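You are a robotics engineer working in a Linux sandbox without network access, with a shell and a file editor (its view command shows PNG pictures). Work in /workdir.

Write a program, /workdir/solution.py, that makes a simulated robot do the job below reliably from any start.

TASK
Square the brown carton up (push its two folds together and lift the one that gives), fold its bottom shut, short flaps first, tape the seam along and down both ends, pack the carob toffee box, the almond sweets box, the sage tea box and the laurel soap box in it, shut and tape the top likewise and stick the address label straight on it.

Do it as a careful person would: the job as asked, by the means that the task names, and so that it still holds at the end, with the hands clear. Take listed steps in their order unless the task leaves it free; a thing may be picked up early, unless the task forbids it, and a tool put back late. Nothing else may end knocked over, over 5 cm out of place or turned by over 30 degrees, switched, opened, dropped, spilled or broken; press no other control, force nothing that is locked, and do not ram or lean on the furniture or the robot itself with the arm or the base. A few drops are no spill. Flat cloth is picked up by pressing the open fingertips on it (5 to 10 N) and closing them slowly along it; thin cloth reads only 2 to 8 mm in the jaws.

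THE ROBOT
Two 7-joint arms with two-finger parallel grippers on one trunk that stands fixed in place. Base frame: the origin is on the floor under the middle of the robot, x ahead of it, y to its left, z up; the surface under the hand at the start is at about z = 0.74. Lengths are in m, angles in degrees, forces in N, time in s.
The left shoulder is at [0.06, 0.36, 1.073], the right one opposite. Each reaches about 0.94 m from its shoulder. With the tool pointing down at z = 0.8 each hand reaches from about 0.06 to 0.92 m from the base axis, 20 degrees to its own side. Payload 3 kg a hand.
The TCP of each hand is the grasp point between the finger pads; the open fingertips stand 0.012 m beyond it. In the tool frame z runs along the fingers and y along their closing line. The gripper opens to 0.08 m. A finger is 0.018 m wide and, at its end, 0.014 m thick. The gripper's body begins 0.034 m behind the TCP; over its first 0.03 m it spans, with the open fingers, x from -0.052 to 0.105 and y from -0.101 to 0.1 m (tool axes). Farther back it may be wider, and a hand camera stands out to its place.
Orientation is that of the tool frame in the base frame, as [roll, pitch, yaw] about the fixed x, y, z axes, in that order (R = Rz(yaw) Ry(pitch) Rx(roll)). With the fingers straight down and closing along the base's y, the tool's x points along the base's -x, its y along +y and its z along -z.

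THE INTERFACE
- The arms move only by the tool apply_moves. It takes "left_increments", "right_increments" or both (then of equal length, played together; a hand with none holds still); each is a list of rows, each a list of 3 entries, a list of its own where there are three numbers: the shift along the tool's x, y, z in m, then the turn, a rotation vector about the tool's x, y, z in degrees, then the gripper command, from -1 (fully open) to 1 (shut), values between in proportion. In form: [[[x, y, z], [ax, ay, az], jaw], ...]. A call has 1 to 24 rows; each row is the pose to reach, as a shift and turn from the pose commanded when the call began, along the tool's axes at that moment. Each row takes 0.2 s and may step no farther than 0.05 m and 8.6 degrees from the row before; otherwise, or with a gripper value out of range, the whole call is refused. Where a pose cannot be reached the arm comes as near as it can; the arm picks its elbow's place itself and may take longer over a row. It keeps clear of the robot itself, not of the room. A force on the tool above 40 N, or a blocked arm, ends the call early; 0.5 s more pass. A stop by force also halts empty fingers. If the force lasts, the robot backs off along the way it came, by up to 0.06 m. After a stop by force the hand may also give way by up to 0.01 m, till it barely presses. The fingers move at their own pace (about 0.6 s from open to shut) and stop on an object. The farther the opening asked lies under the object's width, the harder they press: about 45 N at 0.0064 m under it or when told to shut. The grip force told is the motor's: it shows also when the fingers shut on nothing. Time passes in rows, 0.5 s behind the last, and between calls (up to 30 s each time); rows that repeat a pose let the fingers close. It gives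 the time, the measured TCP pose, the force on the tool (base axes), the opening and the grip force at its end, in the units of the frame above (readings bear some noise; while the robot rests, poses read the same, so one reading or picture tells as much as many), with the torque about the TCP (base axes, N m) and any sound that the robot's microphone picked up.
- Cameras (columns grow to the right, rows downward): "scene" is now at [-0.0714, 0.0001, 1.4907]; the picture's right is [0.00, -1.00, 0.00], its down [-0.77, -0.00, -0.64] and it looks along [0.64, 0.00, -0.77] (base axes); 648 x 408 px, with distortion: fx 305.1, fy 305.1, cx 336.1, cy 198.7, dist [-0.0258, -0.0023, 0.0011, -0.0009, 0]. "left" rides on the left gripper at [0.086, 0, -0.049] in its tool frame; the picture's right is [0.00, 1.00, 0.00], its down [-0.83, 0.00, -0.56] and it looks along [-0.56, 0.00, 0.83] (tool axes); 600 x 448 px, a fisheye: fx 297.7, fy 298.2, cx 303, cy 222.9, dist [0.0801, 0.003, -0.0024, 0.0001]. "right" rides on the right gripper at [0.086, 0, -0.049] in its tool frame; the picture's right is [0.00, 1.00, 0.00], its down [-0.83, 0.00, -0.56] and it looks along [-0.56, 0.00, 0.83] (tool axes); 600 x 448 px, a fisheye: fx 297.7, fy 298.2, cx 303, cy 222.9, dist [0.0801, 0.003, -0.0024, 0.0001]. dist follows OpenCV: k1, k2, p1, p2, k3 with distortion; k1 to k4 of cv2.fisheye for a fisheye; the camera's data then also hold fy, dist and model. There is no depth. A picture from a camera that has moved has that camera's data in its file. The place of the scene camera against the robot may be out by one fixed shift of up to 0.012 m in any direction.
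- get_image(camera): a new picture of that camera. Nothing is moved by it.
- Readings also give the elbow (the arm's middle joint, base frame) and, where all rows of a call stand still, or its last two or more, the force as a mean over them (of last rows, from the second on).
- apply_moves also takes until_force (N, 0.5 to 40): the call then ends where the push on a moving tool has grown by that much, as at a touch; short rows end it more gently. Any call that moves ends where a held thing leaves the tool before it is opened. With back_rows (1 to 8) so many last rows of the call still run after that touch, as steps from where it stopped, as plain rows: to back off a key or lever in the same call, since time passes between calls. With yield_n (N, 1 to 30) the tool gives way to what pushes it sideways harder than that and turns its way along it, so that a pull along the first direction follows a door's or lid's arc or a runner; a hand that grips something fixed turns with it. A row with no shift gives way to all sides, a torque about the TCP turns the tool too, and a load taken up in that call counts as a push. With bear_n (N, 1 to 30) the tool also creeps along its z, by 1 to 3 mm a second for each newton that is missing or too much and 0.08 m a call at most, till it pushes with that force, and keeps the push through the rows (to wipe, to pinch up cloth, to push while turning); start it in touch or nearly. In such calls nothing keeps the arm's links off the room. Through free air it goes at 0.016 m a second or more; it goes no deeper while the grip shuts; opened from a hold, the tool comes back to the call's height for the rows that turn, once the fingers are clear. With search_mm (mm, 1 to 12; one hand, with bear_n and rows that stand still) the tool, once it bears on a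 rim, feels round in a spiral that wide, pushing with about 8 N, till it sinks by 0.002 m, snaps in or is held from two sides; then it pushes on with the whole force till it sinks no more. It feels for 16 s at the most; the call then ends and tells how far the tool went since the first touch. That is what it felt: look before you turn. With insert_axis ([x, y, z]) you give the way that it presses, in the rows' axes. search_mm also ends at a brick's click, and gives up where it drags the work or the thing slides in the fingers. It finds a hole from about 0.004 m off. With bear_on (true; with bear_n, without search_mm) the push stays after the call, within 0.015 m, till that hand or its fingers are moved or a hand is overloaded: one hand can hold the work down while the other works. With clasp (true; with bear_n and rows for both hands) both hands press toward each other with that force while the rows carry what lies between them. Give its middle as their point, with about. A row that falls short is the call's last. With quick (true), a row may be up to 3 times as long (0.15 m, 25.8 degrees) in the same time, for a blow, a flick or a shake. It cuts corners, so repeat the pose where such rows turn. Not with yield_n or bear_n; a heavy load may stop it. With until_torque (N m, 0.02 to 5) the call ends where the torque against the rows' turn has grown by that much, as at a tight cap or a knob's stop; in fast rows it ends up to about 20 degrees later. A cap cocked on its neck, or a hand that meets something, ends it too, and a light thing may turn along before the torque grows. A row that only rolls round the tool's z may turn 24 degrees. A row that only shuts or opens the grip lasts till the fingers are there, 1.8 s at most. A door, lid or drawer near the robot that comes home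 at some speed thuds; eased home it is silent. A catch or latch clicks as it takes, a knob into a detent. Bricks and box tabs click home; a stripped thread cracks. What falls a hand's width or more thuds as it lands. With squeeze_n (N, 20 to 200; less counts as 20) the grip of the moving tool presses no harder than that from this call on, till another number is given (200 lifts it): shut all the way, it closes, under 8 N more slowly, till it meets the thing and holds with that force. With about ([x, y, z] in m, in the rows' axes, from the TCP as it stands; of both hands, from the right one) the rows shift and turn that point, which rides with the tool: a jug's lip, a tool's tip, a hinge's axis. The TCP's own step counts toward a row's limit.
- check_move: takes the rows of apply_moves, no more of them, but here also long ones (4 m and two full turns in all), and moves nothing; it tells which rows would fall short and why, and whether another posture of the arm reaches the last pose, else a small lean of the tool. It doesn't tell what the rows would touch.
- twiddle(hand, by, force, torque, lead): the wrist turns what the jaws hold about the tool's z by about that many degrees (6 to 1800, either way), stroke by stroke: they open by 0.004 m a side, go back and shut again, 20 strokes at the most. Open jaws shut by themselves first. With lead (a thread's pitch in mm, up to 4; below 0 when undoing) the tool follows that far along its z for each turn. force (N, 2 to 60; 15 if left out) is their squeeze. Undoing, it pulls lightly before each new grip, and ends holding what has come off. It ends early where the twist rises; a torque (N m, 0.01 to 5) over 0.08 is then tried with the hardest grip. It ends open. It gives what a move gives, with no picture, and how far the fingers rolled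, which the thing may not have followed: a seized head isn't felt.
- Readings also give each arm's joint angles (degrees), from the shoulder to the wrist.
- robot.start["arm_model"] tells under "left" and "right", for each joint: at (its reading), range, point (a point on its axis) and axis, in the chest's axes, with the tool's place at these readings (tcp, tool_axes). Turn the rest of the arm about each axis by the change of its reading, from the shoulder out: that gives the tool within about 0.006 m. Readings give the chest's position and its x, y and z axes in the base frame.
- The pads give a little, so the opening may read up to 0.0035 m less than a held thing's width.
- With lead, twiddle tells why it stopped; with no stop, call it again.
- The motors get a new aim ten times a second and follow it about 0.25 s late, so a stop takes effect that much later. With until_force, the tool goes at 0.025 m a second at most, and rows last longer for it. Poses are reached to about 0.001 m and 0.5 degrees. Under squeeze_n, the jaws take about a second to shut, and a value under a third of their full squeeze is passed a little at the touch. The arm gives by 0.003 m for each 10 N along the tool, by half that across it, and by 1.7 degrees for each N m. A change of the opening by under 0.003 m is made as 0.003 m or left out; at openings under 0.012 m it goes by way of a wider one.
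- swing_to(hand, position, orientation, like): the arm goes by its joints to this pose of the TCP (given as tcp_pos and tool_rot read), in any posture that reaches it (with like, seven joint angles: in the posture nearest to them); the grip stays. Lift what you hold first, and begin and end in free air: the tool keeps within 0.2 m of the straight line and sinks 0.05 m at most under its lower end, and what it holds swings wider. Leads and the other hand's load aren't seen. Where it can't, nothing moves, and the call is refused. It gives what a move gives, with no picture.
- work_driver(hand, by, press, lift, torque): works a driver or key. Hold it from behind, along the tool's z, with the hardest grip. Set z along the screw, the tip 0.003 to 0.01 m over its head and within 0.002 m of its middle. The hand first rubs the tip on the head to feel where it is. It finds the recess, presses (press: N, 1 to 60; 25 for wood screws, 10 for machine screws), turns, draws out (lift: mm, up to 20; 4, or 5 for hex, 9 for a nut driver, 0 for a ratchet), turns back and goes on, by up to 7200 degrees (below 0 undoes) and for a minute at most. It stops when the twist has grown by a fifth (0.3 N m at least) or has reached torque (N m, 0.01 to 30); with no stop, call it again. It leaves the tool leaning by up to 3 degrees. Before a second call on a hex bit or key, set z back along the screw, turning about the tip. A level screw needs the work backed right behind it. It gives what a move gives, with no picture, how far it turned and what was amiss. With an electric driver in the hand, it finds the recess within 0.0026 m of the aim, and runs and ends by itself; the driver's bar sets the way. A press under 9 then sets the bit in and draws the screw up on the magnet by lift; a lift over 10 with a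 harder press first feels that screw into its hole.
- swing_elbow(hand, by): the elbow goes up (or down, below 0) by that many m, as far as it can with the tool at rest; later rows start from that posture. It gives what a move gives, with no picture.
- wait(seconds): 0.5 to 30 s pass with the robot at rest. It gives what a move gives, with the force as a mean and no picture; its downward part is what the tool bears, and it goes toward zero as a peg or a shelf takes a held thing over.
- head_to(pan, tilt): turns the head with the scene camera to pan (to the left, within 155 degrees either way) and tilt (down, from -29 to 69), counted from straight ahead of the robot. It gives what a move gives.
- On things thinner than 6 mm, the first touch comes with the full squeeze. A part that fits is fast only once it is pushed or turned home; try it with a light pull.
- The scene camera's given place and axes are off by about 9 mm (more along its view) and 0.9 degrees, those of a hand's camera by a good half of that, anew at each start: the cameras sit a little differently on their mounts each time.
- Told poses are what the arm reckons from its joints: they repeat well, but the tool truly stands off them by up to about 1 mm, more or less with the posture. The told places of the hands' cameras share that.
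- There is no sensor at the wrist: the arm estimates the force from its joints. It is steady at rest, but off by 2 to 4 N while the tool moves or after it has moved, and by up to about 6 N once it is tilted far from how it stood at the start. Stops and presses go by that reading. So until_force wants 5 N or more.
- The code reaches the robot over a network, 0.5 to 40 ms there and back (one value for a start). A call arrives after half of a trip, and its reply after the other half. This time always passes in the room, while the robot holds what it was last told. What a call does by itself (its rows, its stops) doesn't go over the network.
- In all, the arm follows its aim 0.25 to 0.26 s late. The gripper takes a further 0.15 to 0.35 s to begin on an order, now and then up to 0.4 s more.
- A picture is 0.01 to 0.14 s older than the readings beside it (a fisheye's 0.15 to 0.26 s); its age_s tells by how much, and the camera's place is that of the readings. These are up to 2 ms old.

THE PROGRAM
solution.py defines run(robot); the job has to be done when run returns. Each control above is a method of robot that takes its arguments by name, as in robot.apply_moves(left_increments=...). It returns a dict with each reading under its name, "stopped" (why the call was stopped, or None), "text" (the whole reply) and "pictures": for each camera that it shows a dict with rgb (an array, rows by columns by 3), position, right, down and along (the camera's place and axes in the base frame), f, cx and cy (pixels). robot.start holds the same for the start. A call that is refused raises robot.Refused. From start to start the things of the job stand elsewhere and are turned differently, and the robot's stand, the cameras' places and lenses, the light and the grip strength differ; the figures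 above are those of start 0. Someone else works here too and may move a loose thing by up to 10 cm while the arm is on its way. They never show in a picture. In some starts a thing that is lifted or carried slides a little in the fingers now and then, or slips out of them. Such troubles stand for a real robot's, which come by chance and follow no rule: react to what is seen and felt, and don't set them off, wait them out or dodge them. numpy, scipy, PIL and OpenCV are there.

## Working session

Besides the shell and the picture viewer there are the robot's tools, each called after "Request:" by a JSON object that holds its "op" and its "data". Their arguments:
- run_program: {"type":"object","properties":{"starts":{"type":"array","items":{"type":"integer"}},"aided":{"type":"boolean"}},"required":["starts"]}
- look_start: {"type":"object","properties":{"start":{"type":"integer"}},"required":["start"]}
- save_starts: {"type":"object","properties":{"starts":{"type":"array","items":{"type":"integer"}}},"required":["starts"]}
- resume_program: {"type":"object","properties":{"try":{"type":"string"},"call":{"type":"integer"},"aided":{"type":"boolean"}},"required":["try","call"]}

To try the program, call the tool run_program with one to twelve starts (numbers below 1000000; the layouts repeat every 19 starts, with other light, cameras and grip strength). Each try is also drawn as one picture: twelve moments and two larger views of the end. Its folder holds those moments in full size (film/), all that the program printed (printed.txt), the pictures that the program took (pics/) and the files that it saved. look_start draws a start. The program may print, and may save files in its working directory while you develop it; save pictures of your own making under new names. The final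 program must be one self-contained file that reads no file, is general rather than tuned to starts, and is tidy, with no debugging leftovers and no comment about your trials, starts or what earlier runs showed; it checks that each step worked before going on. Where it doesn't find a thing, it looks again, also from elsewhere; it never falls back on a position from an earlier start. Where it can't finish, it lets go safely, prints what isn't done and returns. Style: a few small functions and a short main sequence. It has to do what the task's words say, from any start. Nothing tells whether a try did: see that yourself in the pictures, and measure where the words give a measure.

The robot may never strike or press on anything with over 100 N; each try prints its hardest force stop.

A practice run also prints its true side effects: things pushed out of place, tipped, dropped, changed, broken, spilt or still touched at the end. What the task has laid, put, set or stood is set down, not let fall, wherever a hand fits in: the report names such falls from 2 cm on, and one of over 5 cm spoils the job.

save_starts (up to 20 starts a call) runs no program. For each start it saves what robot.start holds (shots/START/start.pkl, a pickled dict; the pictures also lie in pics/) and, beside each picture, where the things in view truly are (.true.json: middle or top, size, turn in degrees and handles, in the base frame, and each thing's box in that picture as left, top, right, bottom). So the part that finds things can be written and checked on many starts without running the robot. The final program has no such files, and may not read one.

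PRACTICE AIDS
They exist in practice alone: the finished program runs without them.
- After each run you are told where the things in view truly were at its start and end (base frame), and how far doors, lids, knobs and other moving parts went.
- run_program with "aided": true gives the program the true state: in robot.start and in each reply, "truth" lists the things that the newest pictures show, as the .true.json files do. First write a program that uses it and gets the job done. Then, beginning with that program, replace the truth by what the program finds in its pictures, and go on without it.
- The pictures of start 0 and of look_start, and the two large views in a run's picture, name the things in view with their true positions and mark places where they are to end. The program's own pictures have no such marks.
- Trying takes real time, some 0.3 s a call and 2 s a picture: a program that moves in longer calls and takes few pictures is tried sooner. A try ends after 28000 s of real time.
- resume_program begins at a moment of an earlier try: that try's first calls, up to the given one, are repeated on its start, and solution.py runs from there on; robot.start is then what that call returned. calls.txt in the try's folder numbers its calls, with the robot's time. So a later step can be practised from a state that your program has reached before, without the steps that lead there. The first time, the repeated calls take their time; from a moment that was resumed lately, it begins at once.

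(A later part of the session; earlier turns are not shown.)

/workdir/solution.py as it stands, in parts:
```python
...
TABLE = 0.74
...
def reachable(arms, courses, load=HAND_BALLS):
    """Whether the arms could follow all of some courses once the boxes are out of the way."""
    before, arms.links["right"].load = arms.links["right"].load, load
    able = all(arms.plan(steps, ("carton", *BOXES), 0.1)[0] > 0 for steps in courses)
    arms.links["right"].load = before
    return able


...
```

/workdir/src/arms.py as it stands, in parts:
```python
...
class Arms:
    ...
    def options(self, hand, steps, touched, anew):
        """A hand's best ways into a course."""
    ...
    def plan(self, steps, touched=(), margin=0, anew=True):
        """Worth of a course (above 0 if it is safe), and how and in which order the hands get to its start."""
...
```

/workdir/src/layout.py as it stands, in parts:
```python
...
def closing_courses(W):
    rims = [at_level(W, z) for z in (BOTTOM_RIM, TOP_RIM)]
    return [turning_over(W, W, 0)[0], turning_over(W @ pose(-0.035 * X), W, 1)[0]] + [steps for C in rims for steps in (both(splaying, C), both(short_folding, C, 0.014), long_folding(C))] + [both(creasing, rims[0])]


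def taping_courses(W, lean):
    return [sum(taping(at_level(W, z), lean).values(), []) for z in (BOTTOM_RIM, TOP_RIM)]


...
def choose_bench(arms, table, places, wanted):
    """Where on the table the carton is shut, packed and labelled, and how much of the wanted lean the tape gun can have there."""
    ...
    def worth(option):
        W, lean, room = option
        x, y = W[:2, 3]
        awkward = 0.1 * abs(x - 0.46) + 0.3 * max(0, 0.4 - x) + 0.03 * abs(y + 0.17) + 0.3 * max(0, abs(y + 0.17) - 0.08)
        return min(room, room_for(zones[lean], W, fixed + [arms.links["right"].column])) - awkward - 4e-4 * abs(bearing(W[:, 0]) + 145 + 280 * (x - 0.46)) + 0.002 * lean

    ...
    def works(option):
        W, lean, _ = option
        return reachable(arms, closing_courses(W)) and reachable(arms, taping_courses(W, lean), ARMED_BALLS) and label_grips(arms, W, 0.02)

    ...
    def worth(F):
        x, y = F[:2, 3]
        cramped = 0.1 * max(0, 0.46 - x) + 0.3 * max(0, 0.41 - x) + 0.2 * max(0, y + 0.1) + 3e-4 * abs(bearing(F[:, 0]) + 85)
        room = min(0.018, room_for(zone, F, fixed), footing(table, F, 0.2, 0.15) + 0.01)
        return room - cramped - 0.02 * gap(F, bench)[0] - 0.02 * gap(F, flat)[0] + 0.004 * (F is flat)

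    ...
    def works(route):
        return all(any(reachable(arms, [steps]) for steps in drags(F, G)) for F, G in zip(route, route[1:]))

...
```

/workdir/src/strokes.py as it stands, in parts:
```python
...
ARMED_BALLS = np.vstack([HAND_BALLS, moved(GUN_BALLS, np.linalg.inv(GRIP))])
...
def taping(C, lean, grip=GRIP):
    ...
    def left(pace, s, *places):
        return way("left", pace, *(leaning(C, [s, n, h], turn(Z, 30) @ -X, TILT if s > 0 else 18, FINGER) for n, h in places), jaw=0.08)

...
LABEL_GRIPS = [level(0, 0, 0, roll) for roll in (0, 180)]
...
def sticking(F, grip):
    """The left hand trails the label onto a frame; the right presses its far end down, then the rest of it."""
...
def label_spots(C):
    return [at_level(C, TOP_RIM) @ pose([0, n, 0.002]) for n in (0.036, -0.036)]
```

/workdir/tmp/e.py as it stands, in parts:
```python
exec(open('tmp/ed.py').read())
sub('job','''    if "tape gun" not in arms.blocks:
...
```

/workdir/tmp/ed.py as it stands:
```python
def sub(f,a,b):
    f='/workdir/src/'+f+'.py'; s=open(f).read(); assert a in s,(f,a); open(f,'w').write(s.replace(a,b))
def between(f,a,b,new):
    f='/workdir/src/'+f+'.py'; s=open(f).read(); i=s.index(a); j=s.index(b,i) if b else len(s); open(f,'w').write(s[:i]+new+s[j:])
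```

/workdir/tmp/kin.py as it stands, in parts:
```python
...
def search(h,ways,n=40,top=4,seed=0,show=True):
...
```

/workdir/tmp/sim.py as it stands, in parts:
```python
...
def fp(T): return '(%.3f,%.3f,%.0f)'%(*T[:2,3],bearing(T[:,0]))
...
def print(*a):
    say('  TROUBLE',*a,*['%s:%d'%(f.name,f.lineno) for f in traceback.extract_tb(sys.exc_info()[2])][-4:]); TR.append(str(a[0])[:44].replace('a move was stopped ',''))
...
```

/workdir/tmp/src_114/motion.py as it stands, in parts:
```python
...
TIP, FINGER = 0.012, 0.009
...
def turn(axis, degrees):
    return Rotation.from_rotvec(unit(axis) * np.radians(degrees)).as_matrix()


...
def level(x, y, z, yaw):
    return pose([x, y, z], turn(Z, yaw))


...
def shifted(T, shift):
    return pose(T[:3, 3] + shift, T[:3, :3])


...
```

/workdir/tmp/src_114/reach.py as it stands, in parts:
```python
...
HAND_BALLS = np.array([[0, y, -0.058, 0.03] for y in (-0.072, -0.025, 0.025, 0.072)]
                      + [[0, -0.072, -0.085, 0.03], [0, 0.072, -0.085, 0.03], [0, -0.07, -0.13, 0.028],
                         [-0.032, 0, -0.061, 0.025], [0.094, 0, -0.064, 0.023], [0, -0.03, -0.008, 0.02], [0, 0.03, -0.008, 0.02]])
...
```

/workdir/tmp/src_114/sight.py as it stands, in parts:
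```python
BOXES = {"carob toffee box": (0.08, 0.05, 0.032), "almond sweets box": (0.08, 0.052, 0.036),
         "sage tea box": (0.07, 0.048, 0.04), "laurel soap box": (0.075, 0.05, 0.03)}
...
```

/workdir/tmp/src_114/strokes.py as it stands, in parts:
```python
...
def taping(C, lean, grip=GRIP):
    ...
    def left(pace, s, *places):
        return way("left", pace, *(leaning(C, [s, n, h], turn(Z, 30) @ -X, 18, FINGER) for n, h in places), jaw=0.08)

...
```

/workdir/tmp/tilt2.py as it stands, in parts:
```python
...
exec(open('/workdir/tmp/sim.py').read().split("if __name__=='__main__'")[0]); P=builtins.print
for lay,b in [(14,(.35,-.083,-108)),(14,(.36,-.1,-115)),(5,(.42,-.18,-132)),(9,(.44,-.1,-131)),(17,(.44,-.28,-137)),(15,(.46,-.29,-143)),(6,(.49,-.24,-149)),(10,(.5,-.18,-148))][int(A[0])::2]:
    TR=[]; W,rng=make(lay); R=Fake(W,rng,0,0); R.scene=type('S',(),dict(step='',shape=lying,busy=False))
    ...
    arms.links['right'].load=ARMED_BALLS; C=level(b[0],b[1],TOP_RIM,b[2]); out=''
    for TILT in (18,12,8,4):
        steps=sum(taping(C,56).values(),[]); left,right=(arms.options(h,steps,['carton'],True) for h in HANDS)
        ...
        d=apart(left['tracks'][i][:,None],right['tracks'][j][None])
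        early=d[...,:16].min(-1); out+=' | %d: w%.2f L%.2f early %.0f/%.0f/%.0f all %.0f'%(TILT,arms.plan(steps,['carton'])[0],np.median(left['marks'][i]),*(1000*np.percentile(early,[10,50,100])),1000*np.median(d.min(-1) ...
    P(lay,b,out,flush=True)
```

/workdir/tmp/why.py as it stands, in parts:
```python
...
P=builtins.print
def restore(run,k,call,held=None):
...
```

```bash
cd /workdir && export OMP_NUM_THREADS=1; python3 - <<'EOF'
exec(open('tmp/ed.py').read())
sub('strokes','''turn(Z, 30) @ -X, TILT if s > 0 else 18, FINGER) for n, h in places), jaw=0.08)''','''turn(Z, DIR if s > 0 and n > -0.1 else 30) @ -X, TILT if s > 0 and n > -0.1 else 18, FINGER) for n, h in places), jaw=0.08)''')
s=open('tmp/tilt2.py').read()
s=s.replace("for TILT in (18,12,8,4):","for DIR,TILT in product((30,40,50),(18,24,28)):").replace("' | %d: w","'\\n  %d %d: w").replace("%(TILT,","%(DIR,TILT,")
s=s.replace(",(9,(.44,-.1,-131)),(17,(.44,-.28,-137))","").replace(",(6,(.49,-.24,-149)),(10,(.5,-.18,-148))","")
open('tmp/tilt2.py','w').write(s)
EOF
(python3 tmp/tilt2.py 0 & python3 tmp/tilt2.py 1; wait)
```

```text
14 (0.35, -0.083, -108) 
  30 18: w2.77 L0.04 early -51/-16/14 all -16
  30 24: w-0.01 L0.08 early -31/-31/5 all -31
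  30 28: w-0.04 L-0.01 early -39/-25/7 all -25
  40 18: w2.78 L-0.02 early -53/-16/10 all -16
  40 24: w-0.04 L0.00 early -36/-13/21 all -13
  40 28: w-0.06 L0.17 early -50/-40/8 all -40
  50 18: w2.80 L0.01 early -54/-10/21 all -10
  50 24: w2.94 L0.05 early -36/-22/25 all -22
  50 28: w-0.37 L0.04 early -44/-39/-25 all -39
14 (0.36, -0.1, -115) 
  30 18: w3.06 L0.09 early -36/19/20 all 17
  30 24: w3.09 L0.14 early -15/20/20 all 17
  30 28: w3.03 L0.06 early -18/17/17 all 17
  40 18: w3.13 L0.14 early -38/19/19 all 17
  40 24: w3.09 L0.17 early -17/21/21 all 17
  40 28: w3.08 L0.18 early -31/23/23 all 17
  50 18: w3.21 L0.22 early -39/3/21 all 3
  50 24: w3.24 L0.18 early -23/21/25 all 17
  50 28: w3.26 L0.25 early -26/2/27 all 2
5 (0.42, -0.18, -132) 
  30 18: w3.55 L0.99 early -6/20/20 all 17
  30 24: w3.56 L0.99 early 7/20/20 all 17
  30 28: w3.58 L0.99 early 16/17/17 all 17
  40 18: w3.56 L0.99 early -6/19/19 all 17
  40 24: w3.58 L0.99 early 14/21/21 all 17
  40 28: w3.58 L0.99 early 23/23/23 all 17
  50 18: w3.58 L0.99 early -7/21/21 all 17
  50 24: w3.58 L0.99 early 11/25/25 all 17
  50 28: w3.58 L0.99 early 11/27/27 all 17
15 (0.46, -0.29, -143) 
  30 18: w3.55 L0.99 early -42/15/20 all 15
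  30 24: w3.56 L0.99 early -30/20/20 all 17
  30 28: w3.56 L0.99 early -25/17/17 all 17
  40 18: w3.56 L0.99 early -42/13/19 all 13
  40 24: w3.56 L0.99 early -24/21/21 all 17
  40 28: w3.56 L0.99 early -20/23/23 all 17
  50 18: w3.55 L0.99 early -44/12/21 all 12
  50 24: w3.56 L0.99 early -25/25/25 all 17
  50 28: w3.56 L0.99 early -20/27/27 all 17
```

```bash
cd /workdir && export OMP_NUM_THREADS=1; python3 - <<'EOF'
exec(open('tmp/ed.py').read())
sub('strokes','''turn(Z, DIR if s > 0 and n > -0.1 else 30) @ -X, TILT if s > 0 and n > -0.1 else 18, FINGER) for n, h in places), jaw=0.08)''','''turn(Z, 30) @ -X, 18, FINGER) for n, h in places), jaw=0.08)''')
EOF
cat > tmp/b14.py <<'EOF'
exec(open('/workdir/tmp/why.py').read().split("if __name__=='__main__':\n  for")[0])
scene,arms,R=restore(ARGS[0],1,48)
def fw(options,worth,works,what=None):
    ranked=sorted(((worth(o),k) for k,o in enumerate(options)),reverse=True)
    for v,k in ranked[:14]:
        W,lean,room=options[k]
        def w(courses,load=HAND_BALLS):
            arms.links['right'].load=load; o=[arms.plan(s,('carton',*BOXES))[0] for s in courses]; arms.links['right'].load=HAND_BALLS; return ' '.join('%.1f'%x for x in o)
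        P('%.4f'%v,fp(W),'room %.3f'%room,bool(works(options[k])),'| close',w(closing_courses(W)),'| tape',*[w(taping_courses(shifted(W,d)@level(0,0,0,a),lean)[1:],ARMED_BALLS) for d,a in ((0*X,0),(-.01*X,3),(-.01*X,-3))],'| label',w([sticking(label_spots(W)[0],g) for g in LABEL_GRIPS]),flush=True)
    return options[0]
first_workable=fw
choose_bench(arms,scene.table,scene.places,56)
EOF
(python3 tmp/b14.py runs/115_start109 > tmp/n1.txt & python3 tmp/b14.py runs/087_start52 > tmp/n2.txt; wait); cat tmp/n1.txt; echo; cat tmp/n2.txt
```

```text
0.0940 (0.360,-0.100,-115) room 0.007 False | close 2.7 -0.0 3.3 3.3 3.0 3.2 3.1 3.1 3.4 | tape 3.1 3.0 3.1 | label 3.2 3.5
0.0933 (0.360,-0.080,-115) room 0.010 False | close 2.6 2.5 3.3 3.4 3.0 3.2 3.2 3.0 3.4 | tape 2.8 -0.0 -0.0 | label 3.3 3.6
0.0911 (0.360,-0.080,-109) room 0.010 True | close 2.8 2.6 3.2 3.4 3.0 3.2 3.3 3.1 3.4 | tape 2.9 -0.1 -0.0 | label 3.3 3.6
0.0911 (0.360,-0.100,-109) room 0.006 False | close 2.9 -0.0 3.2 3.4 3.0 3.2 3.2 3.1 3.4 | tape 3.1 3.0 3.0 | label 3.3 3.6
0.0910 (0.360,-0.120,-115) room 0.003 False | close 2.9 -0.2 3.3 3.3 3.1 3.2 3.0 3.1 3.4 | tape 3.3 3.2 3.3 | label 3.1 3.4
0.0897 (0.360,-0.100,-121) room 0.003 True | close 2.7 2.6 3.3 3.3 3.2 3.2 3.1 3.0 3.3 | tape 3.1 3.1 3.1 | label 3.0 3.3
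0.0888 (0.360,-0.060,-115) room 0.012 False | close 1.7 -1.7 3.3 3.4 3.0 3.2 3.3 3.0 3.4 | tape -0.5 -0.7 -0.5 | label 3.1 3.4
0.0882 (0.360,-0.080,-121) room 0.005 False | close -0.5 -2.2 3.3 3.4 3.0 3.2 3.2 3.0 3.4 | tape 2.9 -0.0 2.8 | label 3.1 3.4
0.0881 (0.360,-0.120,-121) room 0.001 False | close 2.9 -0.0 3.3 3.2 3.1 3.3 2.9 3.2 3.3 | tape 3.3 3.3 3.3 | label 2.9 3.2
0.0881 (0.360,-0.120,-109) room 0.003 False | close 2.6 -0.2 3.2 3.3 3.1 3.2 3.1 3.1 3.4 | tape 3.3 3.3 3.2 | label 3.3 3.6
0.0880 (0.360,-0.140,-115) room -0.000 False | close 3.0 -0.4 3.3 3.2 3.1 3.2 2.9 3.0 3.3 | tape 3.4 3.5 3.5 | label 3.0 3.3
0.0872 (0.380,-0.100,-121) room -0.008 False | close 3.0 -0.7 3.3 3.3 3.2 3.2 3.3 3.2 3.4 | tape -0.0 3.2 3.1 | label 3.2 3.5
0.0866 (0.360,-0.140,-121) room -0.001 False | close 3.1 -0.2 3.3 3.1 3.1 3.3 2.8 3.1 3.3 | tape 3.2 3.5 3.3 | label 2.8 3.1
0.0862 (0.380,-0.100,-127) room -0.003 False | close 2.7 -0.5 3.3 3.3 3.2 3.2 3.2 3.0 3.3 | tape -0.3 3.1 -0.1 | label 3.1 3.3

0.1012 (0.360,-0.080,-115) room 0.018 False | close 2.6 2.5 3.3 3.4 3.0 3.2 3.2 3.0 3.4 | tape 2.8 -0.0 -0.0 | label 3.2 3.6
0.1008 (0.360,-0.100,-115) room 0.014 True | close 2.7 2.6 3.3 3.3 3.1 3.2 3.1 3.1 3.4 | tape 3.1 3.0 3.0 | label 3.2 3.5
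0.1008 (0.360,-0.100,-121) room 0.014 True | close 2.7 2.6 3.3 3.3 3.2 3.2 3.1 3.2 3.3 | tape 3.1 3.0 3.0 | label 3.0 3.3
0.0991 (0.360,-0.120,-121) room 0.012 True | close 2.9 2.7 3.3 3.2 3.1 3.3 2.9 3.2 3.3 | tape 3.3 3.3 3.3 | label 2.9 3.2
0.0988 (0.360,-0.080,-121) room 0.016 False | close -0.5 -2.2 3.3 3.4 3.2 3.3 3.2 3.0 3.4 | tape 2.8 -0.0 2.8 | label 3.1 3.4
0.0988 (0.360,-0.080,-109) room 0.018 True | close 2.8 2.6 3.3 3.4 3.0 3.2 3.3 3.1 3.5 | tape 2.9 -0.1 -0.0 | label 3.2 3.6
0.0984 (0.360,-0.100,-109) room 0.014 True | close 2.9 2.6 3.3 3.4 3.1 3.2 3.2 3.1 3.4 | tape 3.0 3.0 3.0 | label 3.3 3.6
0.0975 (0.360,-0.120,-115) room 0.010 True | close 2.9 2.6 3.3 3.3 3.2 3.2 3.0 3.1 3.4 | tape 3.3 3.2 3.3 | label 3.1 3.4
0.0958 (0.360,-0.140,-121) room 0.008 False | close 3.1 2.6 3.3 3.1 3.1 3.3 2.8 3.1 3.3 | tape 3.4 3.5 3.5 | label 2.8 3.1
0.0950 (0.360,-0.120,-109) room 0.010 True | close 2.6 2.7 3.3 3.3 3.2 3.2 3.1 3.1 3.4 | tape 3.3 3.2 3.2 | label 3.3 3.6
0.0945 (0.380,-0.100,-127) room 0.003 False | close 2.7 -0.2 3.3 3.3 3.2 3.3 3.2 3.2 3.3 | tape -0.1 3.2 3.0 | label 3.0 3.3
0.0941 (0.360,-0.140,-115) room 0.006 False | close 3.0 -0.1 3.3 3.2 3.1 3.2 2.9 3.1 3.3 | tape 3.5 3.4 3.5 | label 3.0 3.3
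0.0937 (0.380,-0.100,-121) room -0.001 False | close 3.0 -0.4 3.3 3.4 3.2 3.2 3.3 3.2 3.4 | tape 3.2 3.2 3.2 | label 3.2 3.5
0.0929 (0.360,-0.060,-115) room 0.016 False | close 1.7 -1.7 3.3 3.4 3.0 3.2 3.4 3.0 3.4 | tape -0.5 -0.7 -0.5 | label 3.2 3.6
```

```bash
cd /workdir && ls && cat mkfinal.sh && wc -l src/*.py && grep -n "def choose_bench" -A70 src/layout.py
```

```text
__pycache__
exp
last.sh
lg.sh
mk.sh
mkfinal.sh
pics
pics.sh
runs
shots
solution.py
src
start0
tmp
#!/bin/bash
cd /workdir; cat src/{motion,reach,arms,strokes,camera,sight,layout,scene,job,main}.py > solution.py
python3 -m py_compile solution.py && python3 -m pyflakes solution.py | head; wc solution.py
   184 src/arms.py
   146 src/camera.py
    57 src/dev.py
    68 src/devrun.py
   486 src/job.py
   334 src/layout.py
    12 src/main.py
   105 src/motion.py
   142 src/reach.py
   153 src/scene.py
   182 src/sight.py
   331 src/strokes.py
  2200 total
135:def choose_bench(arms, table, places, wanted):
136-    """Where on the table the carton is shut, packed and labelled, and how much of the wanted lean the tape gun can have there."""
137-    zone, fixed = closing_zone(), fixtures(arms)
138-    zones = {lean: taping_zone(lean) for lean in np.linspace(wanted, 56, 1 + int(np.ceil((wanted - 56) / 8)))}
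139-    visits = [swept(peeling(places["label"], LABEL_GRIPS[0])), swept(taking_gun(places["tape gun"]))]
140-
141-    def worth(option):
142-        W, lean, room = option
143-        x, y = W[:2, 3]
144-        awkward = 0.1 * abs(x - 0.46) + 0.3 * max(0, 0.4 - x) + 0.03 * abs(y + 0.17) + 0.3 * max(0, abs(y + 0.17) - 0.08)
145-        return min(room, room_for(zones[lean], W, fixed + [arms.links["right"].column])) - awkward - 4e-4 * abs(bearing(W[:, 0]) + 145 + 280 * (x - 0.46)) + 0.002 * lean
146-
147-    def room_at(W):
148-        carton = [(hovering(W, 0.06), np.array([LONG, WIDE, 0.06]))]
149-        return min(0.03, room_for(zone, W, fixed), footing(table, W, 0.2, 0.15) + 0.01, *(clearance(balls, carton) for balls in visits))
150-
151-    def works(option):
152-        W, lean, _ = option
153-        return reachable(arms, closing_courses(W)) and reachable(arms, taping_courses(W, lean), ARMED_BALLS) and label_grips(arms, W, 0.02)
154-
155-    benches = [level(x, y, TABLE, 211 - 280 * (x - 0.46) + askew) for x in np.arange(0.32, 0.53, 0.02) for y in np.arange(-0.3, 0, 0.02) for askew in (-6, 0, 6, 12)]
156-    options = [(W, lean, room) for W, room in zip(benches, map(room_at, benches)) for lean in zones]
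157-    return first_workable(options, worth, works, "shut the carton")[:2]
158-
159-
160-def choose_opening(arms, table, flat, bench):
161-    """Where the carton is squared up: where it lies, if that will do."""
162-    zone, fixed = opening_zone(), fixtures(arms)
163-
164-    def worth(F):
165-        x, y = F[:2, 3]
166-        cramped = 0.1 * max(0, 0.46 - x) + 0.3 * max(0, 0.41 - x) + 0.2 * max(0, y + 0.1) + 3e-4 * abs(bearing(F[:, 0]) + 85)
167-        room = min(0.018, room_for(zone, F, fixed), footing(table, F, 0.2, 0.15) + 0.01)
168-        return room - cramped - 0.02 * gap(F, bench)[0] - 0.02 * gap(F, flat)[0] + 0.004 * (F is flat)
169-
170-    options = [flat] + [level(x, y, TABLE, yaw) for x in np.arange(0.32, 0.57, 0.02) for y in np.arange(-0.34, 0, 0.015) for yaw in (-78, -85, -92)]
171-    return first_workable(options, worth, lambda F: reachable(arms, opening_courses(F, bench)), "square the carton up")
172-
173-
174-def drags(F, G):
175-    return [both(dragging, F, G, askew) for askew in (0, 25, -25)]
176-
177-
178-def choose_route(arms, table, flat, goal):
179-    """The poses through which the flat carton is dragged to a goal."""
180-    fixed = fixtures(arms)
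181-
182-    def through(*stops):
183-        return [flat] + [F for A, B in zip(stops, stops[1:]) for F in leg(A, B, 1 + int(gap(A, B)[1] / 65))]
184-
185-    def worth(route):
186-        room = np.minimum(clearance(flat_zone(route), fixed), 0.02)
187-        borne = min(0.1, *(inside(table, placed(F, 0.075 * X)) for F in route[1:]))
188-        return room[2:].min() + room.mean() + borne - sum(0.004 + 0.03 * gap(A, B)[0] for A, B in zip(route, route[1:]))
189-
190-    def works(route):
191-        return all(any(reachable(arms, [steps]) for steps in drags(F, G)) for F, G in zip(route, route[1:]))
192-
193-    aside = [(x, y, 0) for x in np.arange(-0.12, 0.13, 0.03) for y in np.arange(-0.12, 0.13, 0.03)]
194-    vias = [shifted(blend(flat, goal, share), shift) for share in (0, 0.33, 0.67, 1) for shift in aside]
195-    return first_workable([through(flat, goal)] + [through(flat, via, goal) for via in vias], worth, works, "drag the carton")
196-
197-
198-def low_down(balls):
199-    return balls[balls[:, 2] - balls[:, 3] < TABLE + 0.06]
200-
201-
202-def needed_room(route, bench):
203-    """Balls over the part of the table that has to be free of boxes."""
204-    slide = [panels(at_level(F, ON_FLAPS), 90) for F in leg(route[-1], bench, 5)]
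205-    strokes = [swept(steps) for F, G in zip(route, route[1:]) for steps in drags(F, G)]
```

```bash
cd /workdir && diff -r tmp/src_114 src; cat tmp/benches.py; cat tmp/b14.py
```

```text
diff -r tmp/src_114/arms.py src/arms.py
64c64
<         for (pace, jaws, wary), alike in groupby(steps, lambda step: (step["pace"], step["jaws"], step["wary"])):
---
>         for (pace, jaws, until), alike in groupby(steps, lambda step: (step["pace"], step["jaws"], step["until"])):
66c66
<             touch = dict(until_force=9) if wary else {}
---
>             touch = dict(until_force=until) if until else {}
70c70
<                 if stopped:
---
>                 if stopped and until != PRESS:
163a164,169
>     def can_pass(self, hand, path):
>         """Whether a hand, in its present posture, can go through some poses clear of the other arm."""
>         link, here, other = self.links[hand], self.aimed[hand], other_hand(hand)
>         track, mark = link.follow(self.joints(hand)[None], [here] + [T for A, B in zip([here] + path, path) for T in leg(A, B, 4)], [])
>         return mark[0] > -0.2 and apart(link.balls(track[0, 2:]), self.links[other].balls(self.joints(other))).min() > 0
> 
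165c171
<         """Both hands go up and out to their own sides; one that is cramped swings there."""
---
>         """Both hands go up and out to their own sides; an arm that is cramped, or any in variant 1, swings into its first posture."""
167,168c173,174
<             link, here, other = self.links[h], self.aimed[h], other_hand(h)
<             up = link.raised(here)
---
>             here = self.aimed[h]
>             up = self.links[h].raised(here)
171,175c177,180
<             for path in ([up, side], [blend(here, up, 0.4), side], *rolled, [up, blend(up, side, 0.5)], [up]):
<                 track, mark = link.follow(self.joints(h)[None], [here] + [T for A, B in zip([here] + path, path) for T in leg(A, B, 4)], [])
<                 if mark[0] > -0.2 and apart(link.balls(track[0, 2:]), self.links[other].balls(self.joints(other))).min() > 0:
<                     self.glide(h, FAST, *path)
<                     break
---
>             paths = [up, side], [blend(here, up, 0.4), side], *rolled, [up, blend(up, side, 0.5)], [up]
>             path = next((path for path in paths if self.can_pass(h, path)), None)
>             if path:
>                 self.glide(h, FAST, *path)
178,179c183,184
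<                 if self.aimed[h][2, 3] > 1.02:
<                     self.swing(h, pose(side[:3, 3], aim(-Z, -X)), link.zero)
---
>             if (variant == 1 or not path) and self.aimed[h][2, 3] > 1.02:
>                 self.swing(h, pose(side[:3, 3], aim(-Z, -X)), self.links[h].zero)
diff -r tmp/src_114/job.py src/job.py
231a232,233
>     """Brings the carton back to its place if it is far from that, or if the tape gun has no room where it is."""
>     zone, fixed = taping_zone(scene.lean), fixtures(scene.arms) + [scene.arms.links["right"].column]
233,234c235,237
<         if not close(scene.carton, scene.bench, 0.025, 8):
<             shove(scene, scene.bench)
---
>         if close(scene.carton, scene.bench, *((0.025, 8) if room_for(zone, scene.carton, fixed) > 0.004 else (0.01, 2.5))):
>             return
>         shove(scene, scene.bench)
diff -r tmp/src_114/strokes.py src/strokes.py
3a4
> TOUCH, PRESS = 9, 14
7,9c8,10
< def way(hand, pace, *poses, jaw=None, wary=False):
<     """Steps of one hand; the pace is in m a row, and wary steps end at a touch."""
<     return [{hand: T, "pace": pace, "jaws": {} if jaw is None else {hand: jaw}, "wary": wary} for T in poses]
---
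> def way(hand, pace, *poses, jaw=None, until=None):
>     """Steps of one hand; the pace is in m a row, and they may end early at a force: a touch is a mishap, a press is wanted."""
>     return [{hand: T, "pace": pace, "jaws": {} if jaw is None else {hand: jaw}, "until": until} for T in poses]
32c33
<     return way(hand, FAST, hovering(T, 0.09), jaw=jaw) + way(hand, EASY, hovering(T, 0.05)) + way(hand, 0.005, T, wary=True) + way(hand, CREEP, T, jaw=0)
---
>     return way(hand, FAST, hovering(T, 0.09), jaw=jaw) + way(hand, EASY, hovering(T, 0.05)) + way(hand, 0.005, T, until=TOUCH) + way(hand, CREEP, T, jaw=0)
44c45
<     return (way(hand, FAST, tips(-0.016, 0.11), jaw=0) + way(hand, EASY, tips(-0.016, 0.04)) + way(hand, 0.005, tips(-0.016), wary=True)
---
>     return (way(hand, FAST, tips(-0.016, 0.11), jaw=0) + way(hand, EASY, tips(-0.016, 0.04)) + way(hand, 0.005, tips(-0.016), until=TOUCH)
225c226
<             + way("right", 0.005, tips(0.075, 0.084), tips(0.045, 0.084), tips(0, 0.105), tips(-0.035, 0.11), wary=True)
---
>             + way("right", 0.005, tips(0.075, 0.084), tips(0.045, 0.084), tips(0, 0.105), tips(-0.035, 0.11), until=TOUCH)
320,321c321,322
<         return (way("right", EASY, tips(s, 0.02), jaw=0.03) + way("right", CREEP, tips(s, 0.004)) + way("right", 0.0012, tips(s, -0.0025))
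<                 + way("right", EASY, tips(s, 0.02)))
---
>         return (way("right", EASY, tips(s, 0.02), jaw=0.03) + way("right", CREEP, tips(s, 0.004))
>                 + way("right", 0.0012, tips(s, -0.0025), until=PRESS) + way("right", EASY, tips(s, 0.02)))
import sys; sys.argv=sys.argv[:1]
exec(open('/workdir/tmp/sim.py').read().split("if __name__=='__main__'")[0])
out={}
for seed in range(19):
  for grip in (15,30):
    TR=[]; W,rng=make(seed); R=Fake(W,rng,0,0); R.grip=grip; R.scene=type('S',(),dict(step='',shape=lying,busy=False))
    arms=Arms(R); arms.keep_in_touch=lambda:None; scene=R.scene=Blind(arms); look_around(scene); choose_places(scene)
    out[seed,grip]=(scene.bench,scene.lean); builtins.print(seed,grip,fp(scene.bench),round(scene.lean),flush=True)
pickle.dump(out,open('/workdir/tmp/benches.pkl','wb'))
exec(open('/workdir/tmp/why.py').read().split("if __name__=='__main__':\n  for")[0])
scene,arms,R=restore(ARGS[0],1,48)
def fw(options,worth,works,what=None):
    ranked=sorted(((worth(o),k) for k,o in enumerate(options)),reverse=True)
    for v,k in ranked[:14]:
        W,lean,room=options[k]
        def w(courses,load=HAND_BALLS):
            arms.links['right'].load=load; o=[arms.plan(s,('carton',*BOXES))[0] for s in courses]; arms.links['right'].load=HAND_BALLS; return ' '.join('%.1f'%x for x in o)
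        P('%.4f'%v,fp(W),'room %.3f'%room,bool(works(options[k])),'| close',w(closing_courses(W)),'| tape',*[w(taping_courses(shifted(W,d)@level(0,0,0,a),lean)[1:],ARMED_BALLS) for d,a in ((0*X,0),(-.01*X,3),(-.01*X,-3))],'| label',w([sticking(label_spots(W)[0],g) for g in LABEL_GRIPS]),flush=True)
    return options[0]
first_workable=fw
choose_bench(arms,scene.table,scene.places,56)
```

```bash
cd /workdir && python3 - <<'E'
exec(open('tmp/ed.py').read())
sub('layout' if False else 'src/layout.py' if False else 'layout.py', "x", "x") if False else None
E
cat tmp/ed.py; sed -n 1,134p src/layout.py
```

```text
def sub(f,a,b):
    f='/workdir/src/'+f+'.py'; s=open(f).read(); assert a in s,(f,a); open(f,'w').write(s.replace(a,b))
def between(f,a,b,new):
    f='/workdir/src/'+f+'.py'; s=open(f).read(); i=s.index(a); j=s.index(b,i) if b else len(s); open(f,'w').write(s[:i]+new+s[j:])


def blocks_of(name, T):
    """Blocks (pose and half sizes) that wrap a thing."""
    if name in BOXES:
        parts = [([0, 0, -BOXES[name][2] / 2], np.array(BOXES[name]) / 2)]
    elif name == "label":
        parts = [([0.026, 0, -0.0375], [0.06, 0.06, 0.0375]), ([0, 0, 0], [0.057, 0.038, 0.001])]
    elif name == "tape gun":
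        parts = [([0.037, 0.009, 0], [0.05, 0.05, 0.029]), ([0.115, -0.035, 0], [0.04, 0.027, 0.029]), ([-0.08, -0.017, 0], [0.06, 0.012, 0.018])]
    else:
        return [(T @ pose([0.068, 0, 0.133], turn(Y, 27)), np.array([0.003, 0.21, 0.15]))]
    return [(T @ pose(middle), np.array(half)) for middle, half in parts]


def block_around(F, solids):
    corners = placed(np.linalg.inv(F), solids.reshape(-1, 3))
    return F @ pose((corners.max(0) + corners.min(0)) / 2), np.ptp(corners, axis=0) / 2


def thinned(balls):
    return balls[np.unique(np.round(balls / 0.015), axis=0, return_index=True)[1]]


def swept(steps, load=HAND_BALLS):
    """Balls that wrap the hands and wrists all along a course; the load is the right hand's."""
    balls = []
    for hand in HANDS:
        path = [step[hand] for step in steps if hand in step]
        poses = np.array([T for A, B in zip(path[:1] + path, path) for T in leg(A, B, 1 + int(gap(A, B)[0] / 0.02))]).reshape(-1, 4, 4)
        balls.append(carried(np.vstack([WRIST_BALLS, load if hand == "right" else HAND_BALLS]), poses[:, :3, 3], poses[:, :3, :3]).reshape(-1, 4))
    return thinned(np.vstack(balls))


def crust(shapes):
    """Small balls all over the panels of some shapes of the carton."""
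    solids = np.concatenate(shapes)
    shares = np.stack(np.meshgrid(np.linspace(0, 1, 9), [0.5], np.linspace(0, 1, 4)), -1).reshape(-1, 3)
    points = (solids[:, :1] + shares @ (solids[:, [4, 2, 1]] - solids[:, :1])).reshape(-1, 3)
    return thinned(np.column_stack([points, np.full(len(points), 0.004)]))


def standing_up(F, square=80):
    middle = F @ pose(0.075 * np.cos(np.radians(square)) * X)
    return [both(rolling_over, at_level(middle, 0.81), at_level(F, ON_FLAPS + 0.002), 0.104, lean) for lean in (20, 10, 35)]


def turning_over(C, W, quarter):
    """Courses for the first or second quarter of turning the carton over, which take it from one frame to another."""
    hold, lever, edge = [([0.05, 0, ON_FLAPS - 0.005], [0.152, 0, 0.117], 0.087), ([0.032, 0, ON_END + 0.04], [0.081, 0, 0.144], 0.104)][quarter]
    return [both(tipping, at_level(C, 0) @ pose(hold), W @ pose(edge * X), lever, lean) for lean in (45, 35, 55)]


def opening_courses(F, W):
    return [opening(F), overbending(F, 24), standing_up(F)[0], both(carrying, at_level(F, BOTTOM_RIM), at_level(W, BOTTOM_RIM))]


def closing_courses(W):
    rims = [at_level(W, z) for z in (BOTTOM_RIM, TOP_RIM)]
    return [turning_over(W, W, 0)[0], turning_over(W @ pose(-0.035 * X), W, 1)[0]] + [steps for C in rims for steps in (both(splaying, C), both(short_folding, C, 0.014), long_folding(C))] + [both(creasing, rims[0])]


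def taping_courses(W, lean):
    return [sum(taping(at_level(W, z), lean).values(), []) for z in (BOTTOM_RIM, TOP_RIM)]


def opening_zone():
    """The room that hands and carton take up while it is squared up and stood on end, about its lowest wall."""
    F = level(0, 0, TABLE, 0)
    shapes = [lying(0, 0, 0, a) for a in range(2, 135, 12)] + [panels(pose(0.88 * Z, turn(X, a)), 90) for a in range(0, 91, 15)]
    return np.vstack([crust(shapes + [panels(pose(ON_FLAPS * Z), 90)]), swept(sum(opening_courses(F, F)[:3], []))])


def closing_zone():
    """The room that hands and carton take up while it is shut, turned over and packed, about its middle."""
    W = level(0, 0, TABLE, 0)
    shapes = [panels(pose(z * Z), 90, (a, 0, a, 0), lower) for z, lower in ((ON_FLAPS, 0), (ON_BOTTOM, 90)) for a in (-100, -50)]
    shapes += [panels(pose([s, 0, z], turn(Y, a)), 90, (90,) * 4) for s, z, a in ((0.02, 0.9, -45), (-0.035, ON_END, -90), (-0.02, 0.87, -135))]
    return np.vstack([crust(shapes), *map(swept, closing_courses(W))])


def taping_zone(lean):
    return np.vstack([swept(steps, ARMED_BALLS) for steps in taping_courses(level(0, 0, TABLE, 0), lean)])


def flat_zone(route):
    """The room that the flat carton takes up along a route."""
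    poses = route[:1] + [F for A, B in zip(route, route[1:]) for F in leg(A, B, 6)]
    rim = np.array([[x, y, 0.008, 0.004] for x in np.linspace(-0.1, 0.25, 15) for y in np.linspace(-0.12, 0.12, 11) if abs(y) > 0.11 or abs(x - 0.075) > 0.17])
    return np.array([moved(rim, F) for F in poses])


def room_for(zone, F, blocks):
    """The least distance between some blocks and a zone that is given about a frame on the table."""
    back = np.linalg.inv(at_level(F, 0))
    return float(clearance(zone, [(back @ place, half) for place, half in blocks]))


def footing(table, F, length, width):
    """How far the corners of a rectangle about a frame are inside the table's edge."""
    return min(inside(table, p) for p in placed(F, (CORNERS[::2] - 0.5) * [length, width, 0]))


def first_workable(options, worth, works, what=None):
    """The best of some options that passes a costly test; there has to be one if its purpose is named."""
    ranked = sorted(((worth(option), k) for k, option in enumerate(options)), reverse=True)
    for value, k in ranked[:40]:
        if works(options[k]):
            return options[k]
    check(not what, f"there is no room to {what}")


def reachable(arms, courses, load=HAND_BALLS):
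    """Whether the arms could follow all of some courses once the boxes are out of the way."""
    before, arms.links["right"].load = arms.links["right"].load, load
    able = all(arms.plan(steps, ("carton", *BOXES), 0.1)[0] > 0 for steps in courses)
    arms.links["right"].load = before
    return able


def label_grips(arms, C, spare):
    """The grips with which the left hand can bring the label to the carton and still have some reach to spare."""
    farther = spare * unit((C[:3, 3] - arms.links["left"].points[1]) * (X + Y))
    return [grip for grip in LABEL_GRIPS if any(reachable(arms, [sticking(shifted(F, farther), grip), sticking(F, grip)]) for F in label_spots(C))]


def fixtures(arms):
    return blocks_without(arms, "carton", *BOXES)


def blocks_without(arms, *names):
    return [block for name, blocks in arms.blocks.items() if name not in names for block in blocks]
```

```bash
cd /workdir && python3 - <<'E'
exec(open('tmp/ed.py').read())
sub('layout', '''    benches = [level(x, y, TABLE, 211''', '''    def works_well(option):
        W, lean, _ = option
        return reachable(arms, taping_courses(shifted(W, -0.01 * X) @ level(0, 0, 0, 3), lean), ARMED_BALLS) and works(option)

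    benches = [level(x, y, TABLE, 211''')
sub('layout', '''    return first_workable(options, worth, works, "shut the carton")[:2]''', '''    return (first_workable(options, worth, works_well) or first_workable(options, worth, works, "shut the carton"))[:2]''')
E
./mkfinal.sh; grep -n "TILT\|DIR\b" solution.py | head; head -12 tmp/sim.py; cp tmp/benches.pkl tmp/benches_old.pkl
sed -e 's/for seed in range(19):/for seed in range(int(A0),int(A1)):/' -e 's/^import sys; /import sys; A0,A1=sys.argv[1:3]; /' -e "s#benches.pkl'#benches_'+A0+'.pkl'#" tmp/benches.py > tmp/benches2.py
export OMP_NUM_THREADS=1; (time python3 tmp/benches2.py 0 10 > tmp/b0.txt 2>&1) & python3 tmp/benches2.py 10 19 > tmp/b1.txt 2>&1; wait; cat tmp/b0.txt tmp/b1.txt
```

```text
  2079  13547 105118 solution.py
# kinematic test bench: python3 tmp/sim.py mode first last [verbose]   mode: b = boxes only, f = full job; seeds <19 are the real layouts
import sys,pickle,builtins,traceback,os
SRC=os.environ.get('SRC','/workdir/src')
for _p in 'motion reach arms strokes camera sight layout scene job'.split(): exec(compile(open(f'{SRC}/{_p}.py').read(),_p+'.py','exec'))
np.set_printoptions(precision=3,suppress=True,linewidth=180)
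LAY=pickle.load(open('/workdir/tmp/lay19.pkl','rb')); VERB=len(sys.argv)>4
NOISE=float(os.environ.get('NOISE',0))
def fp(T): return '(%.3f,%.3f,%.0f)'%(*T[:2,3],bearing(T[:,0]))
def say(*a):
    if VERB: builtins.print(*a,flush=True)
def rect_gap(A,B):
    """gap between the lowest blocks of two things"""
0 15 (0.460,-0.220,-137) 78
0 30 (0.460,-0.220,-143) 56
1 15 (0.460,-0.260,-143) 78
1 30 (0.460,-0.260,-143) 56
2 15 (0.440,-0.220,-137) 78
2 30 (0.440,-0.180,-137) 56
3 15 (0.440,-0.220,-137) 78
3 30 (0.440,-0.180,-137) 56
4 15 (0.460,-0.180,-137) 78
4 30 (0.460,-0.160,-143) 56
5 15 (0.420,-0.180,-132) 78
5 30 (0.460,-0.160,-143) 56
6 15 (0.480,-0.240,-143) 78
6 30 (0.480,-0.240,-149) 56
7 15 (0.460,-0.200,-137) 78
7 30 (0.460,-0.160,-143) 56
8 15 (0.440,-0.220,-137) 78
8 30 (0.460,-0.160,-143) 56
9 15 (0.440,-0.100,-131) 78
9 30 (0.460,-0.100,-143) 56
10 15 (0.500,-0.180,-148) 78
10 30 (0.460,-0.180,-143) 56
11 15 (0.480,-0.200,-143) 78
11 30 (0.460,-0.200,-143) 56
12 15 (0.460,-0.200,-137) 78
12 30 (0.460,-0.160,-143) 56
13 15 (0.440,-0.220,-137) 78
13 30 (0.460,-0.160,-143) 56
14 15 (0.360,-0.100,-115) 78
14 30 (0.360,-0.100,-121) 56
15 15 (0.440,-0.280,-143) 78
15 30 (0.440,-0.280,-143) 56
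16 15 (0.440,-0.180,-131) 78
16 30 (0.460,-0.160,-143) 56
17 15 (0.440,-0.280,-137) 78
17 30 (0.440,-0.280,-137) 56
18 15 (0.460,-0.200,-137) 78
18 30 (0.460,-0.160,-143) 56
python3.13: No module named pyflakes

real	3m49.423s
user	3m17.388s
sys	0m7.364s
```

```bash
cd /workdir && export OMP_NUM_THREADS=1; (NOISE=1 python3 tmp/sim.py f 14 15 > tmp/s0.txt 2>&1) & NOISE=1 python3 tmp/sim.py f 9 10 > tmp/s1.txt 2>&1; wait; cat tmp/s0.txt tmp/s1.txt
python3 - <<'E'
import ast,builtins,re,collections
src=open('/workdir/solution.py').read(); t=ast.parse(src)
defs=[n.name for n in ast.walk(t) if isinstance(n,(ast.FunctionDef,ast.ClassDef))]
tops=[x.id for n in t.body if isinstance(n,ast.Assign) for tg in n.targets for x in ast.walk(tg) if isinstance(x,ast.Name)]
loads=collections.Counter([n.id for n in ast.walk(t) if isinstance(n,ast.Name) and isinstance(n.ctx,ast.Load)]+[n.attr for n in ast.walk(t) if isinstance(n,ast.Attribute)])
print('unused',[d for d in defs+tops if not loads[d]])
stores={n.id for n in ast.walk(t) if isinstance(n,ast.Name) and not isinstance(n.ctx,ast.Load)}|set(defs)|{a.arg for a in ast.walk(t) if isinstance(a,ast.arg)}|{(a.asname or a.name) for n in ast.walk(t) if isinstance(n,(ast.Import,ast.ImportFrom)) for a in n.names}|{n.name for n in ast.walk(t) if isinstance(n,ast.ExceptHandler)}
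print('undefined',{n.id for n in ast.walk(t) if isinstance(n,ast.Name)}-stores-set(dir(builtins)))
print([l for l in src.splitlines() if re.search(r'#|open\(|pickle|truth|print\(',l)])
E
```

```text
14 ok t838 cpu54 n1 k7 s0  
15 ok t769 cpu51 n0 k6 s0  
9 ok t899 cpu54 n1 k9 s0  
10 ok t789 cpu52 n0 k7 s0  
unused ['run', '__init__', '__init__', '__init__', '__init__', '__init__']
undefined set()
['            print(trouble)', '        print("The hands could not be cleared.")', '        print("Not done: return gun")', '        print("Not done:", ", ".join(step.__name__.replace("_", " ") for step in to_do))']
```

```bash
cd /workdir && cp solution.py tmp/final_118.py && rm -rf tmp/src_118 && cp -r src tmp/src_118
```

```text
(no output)
```

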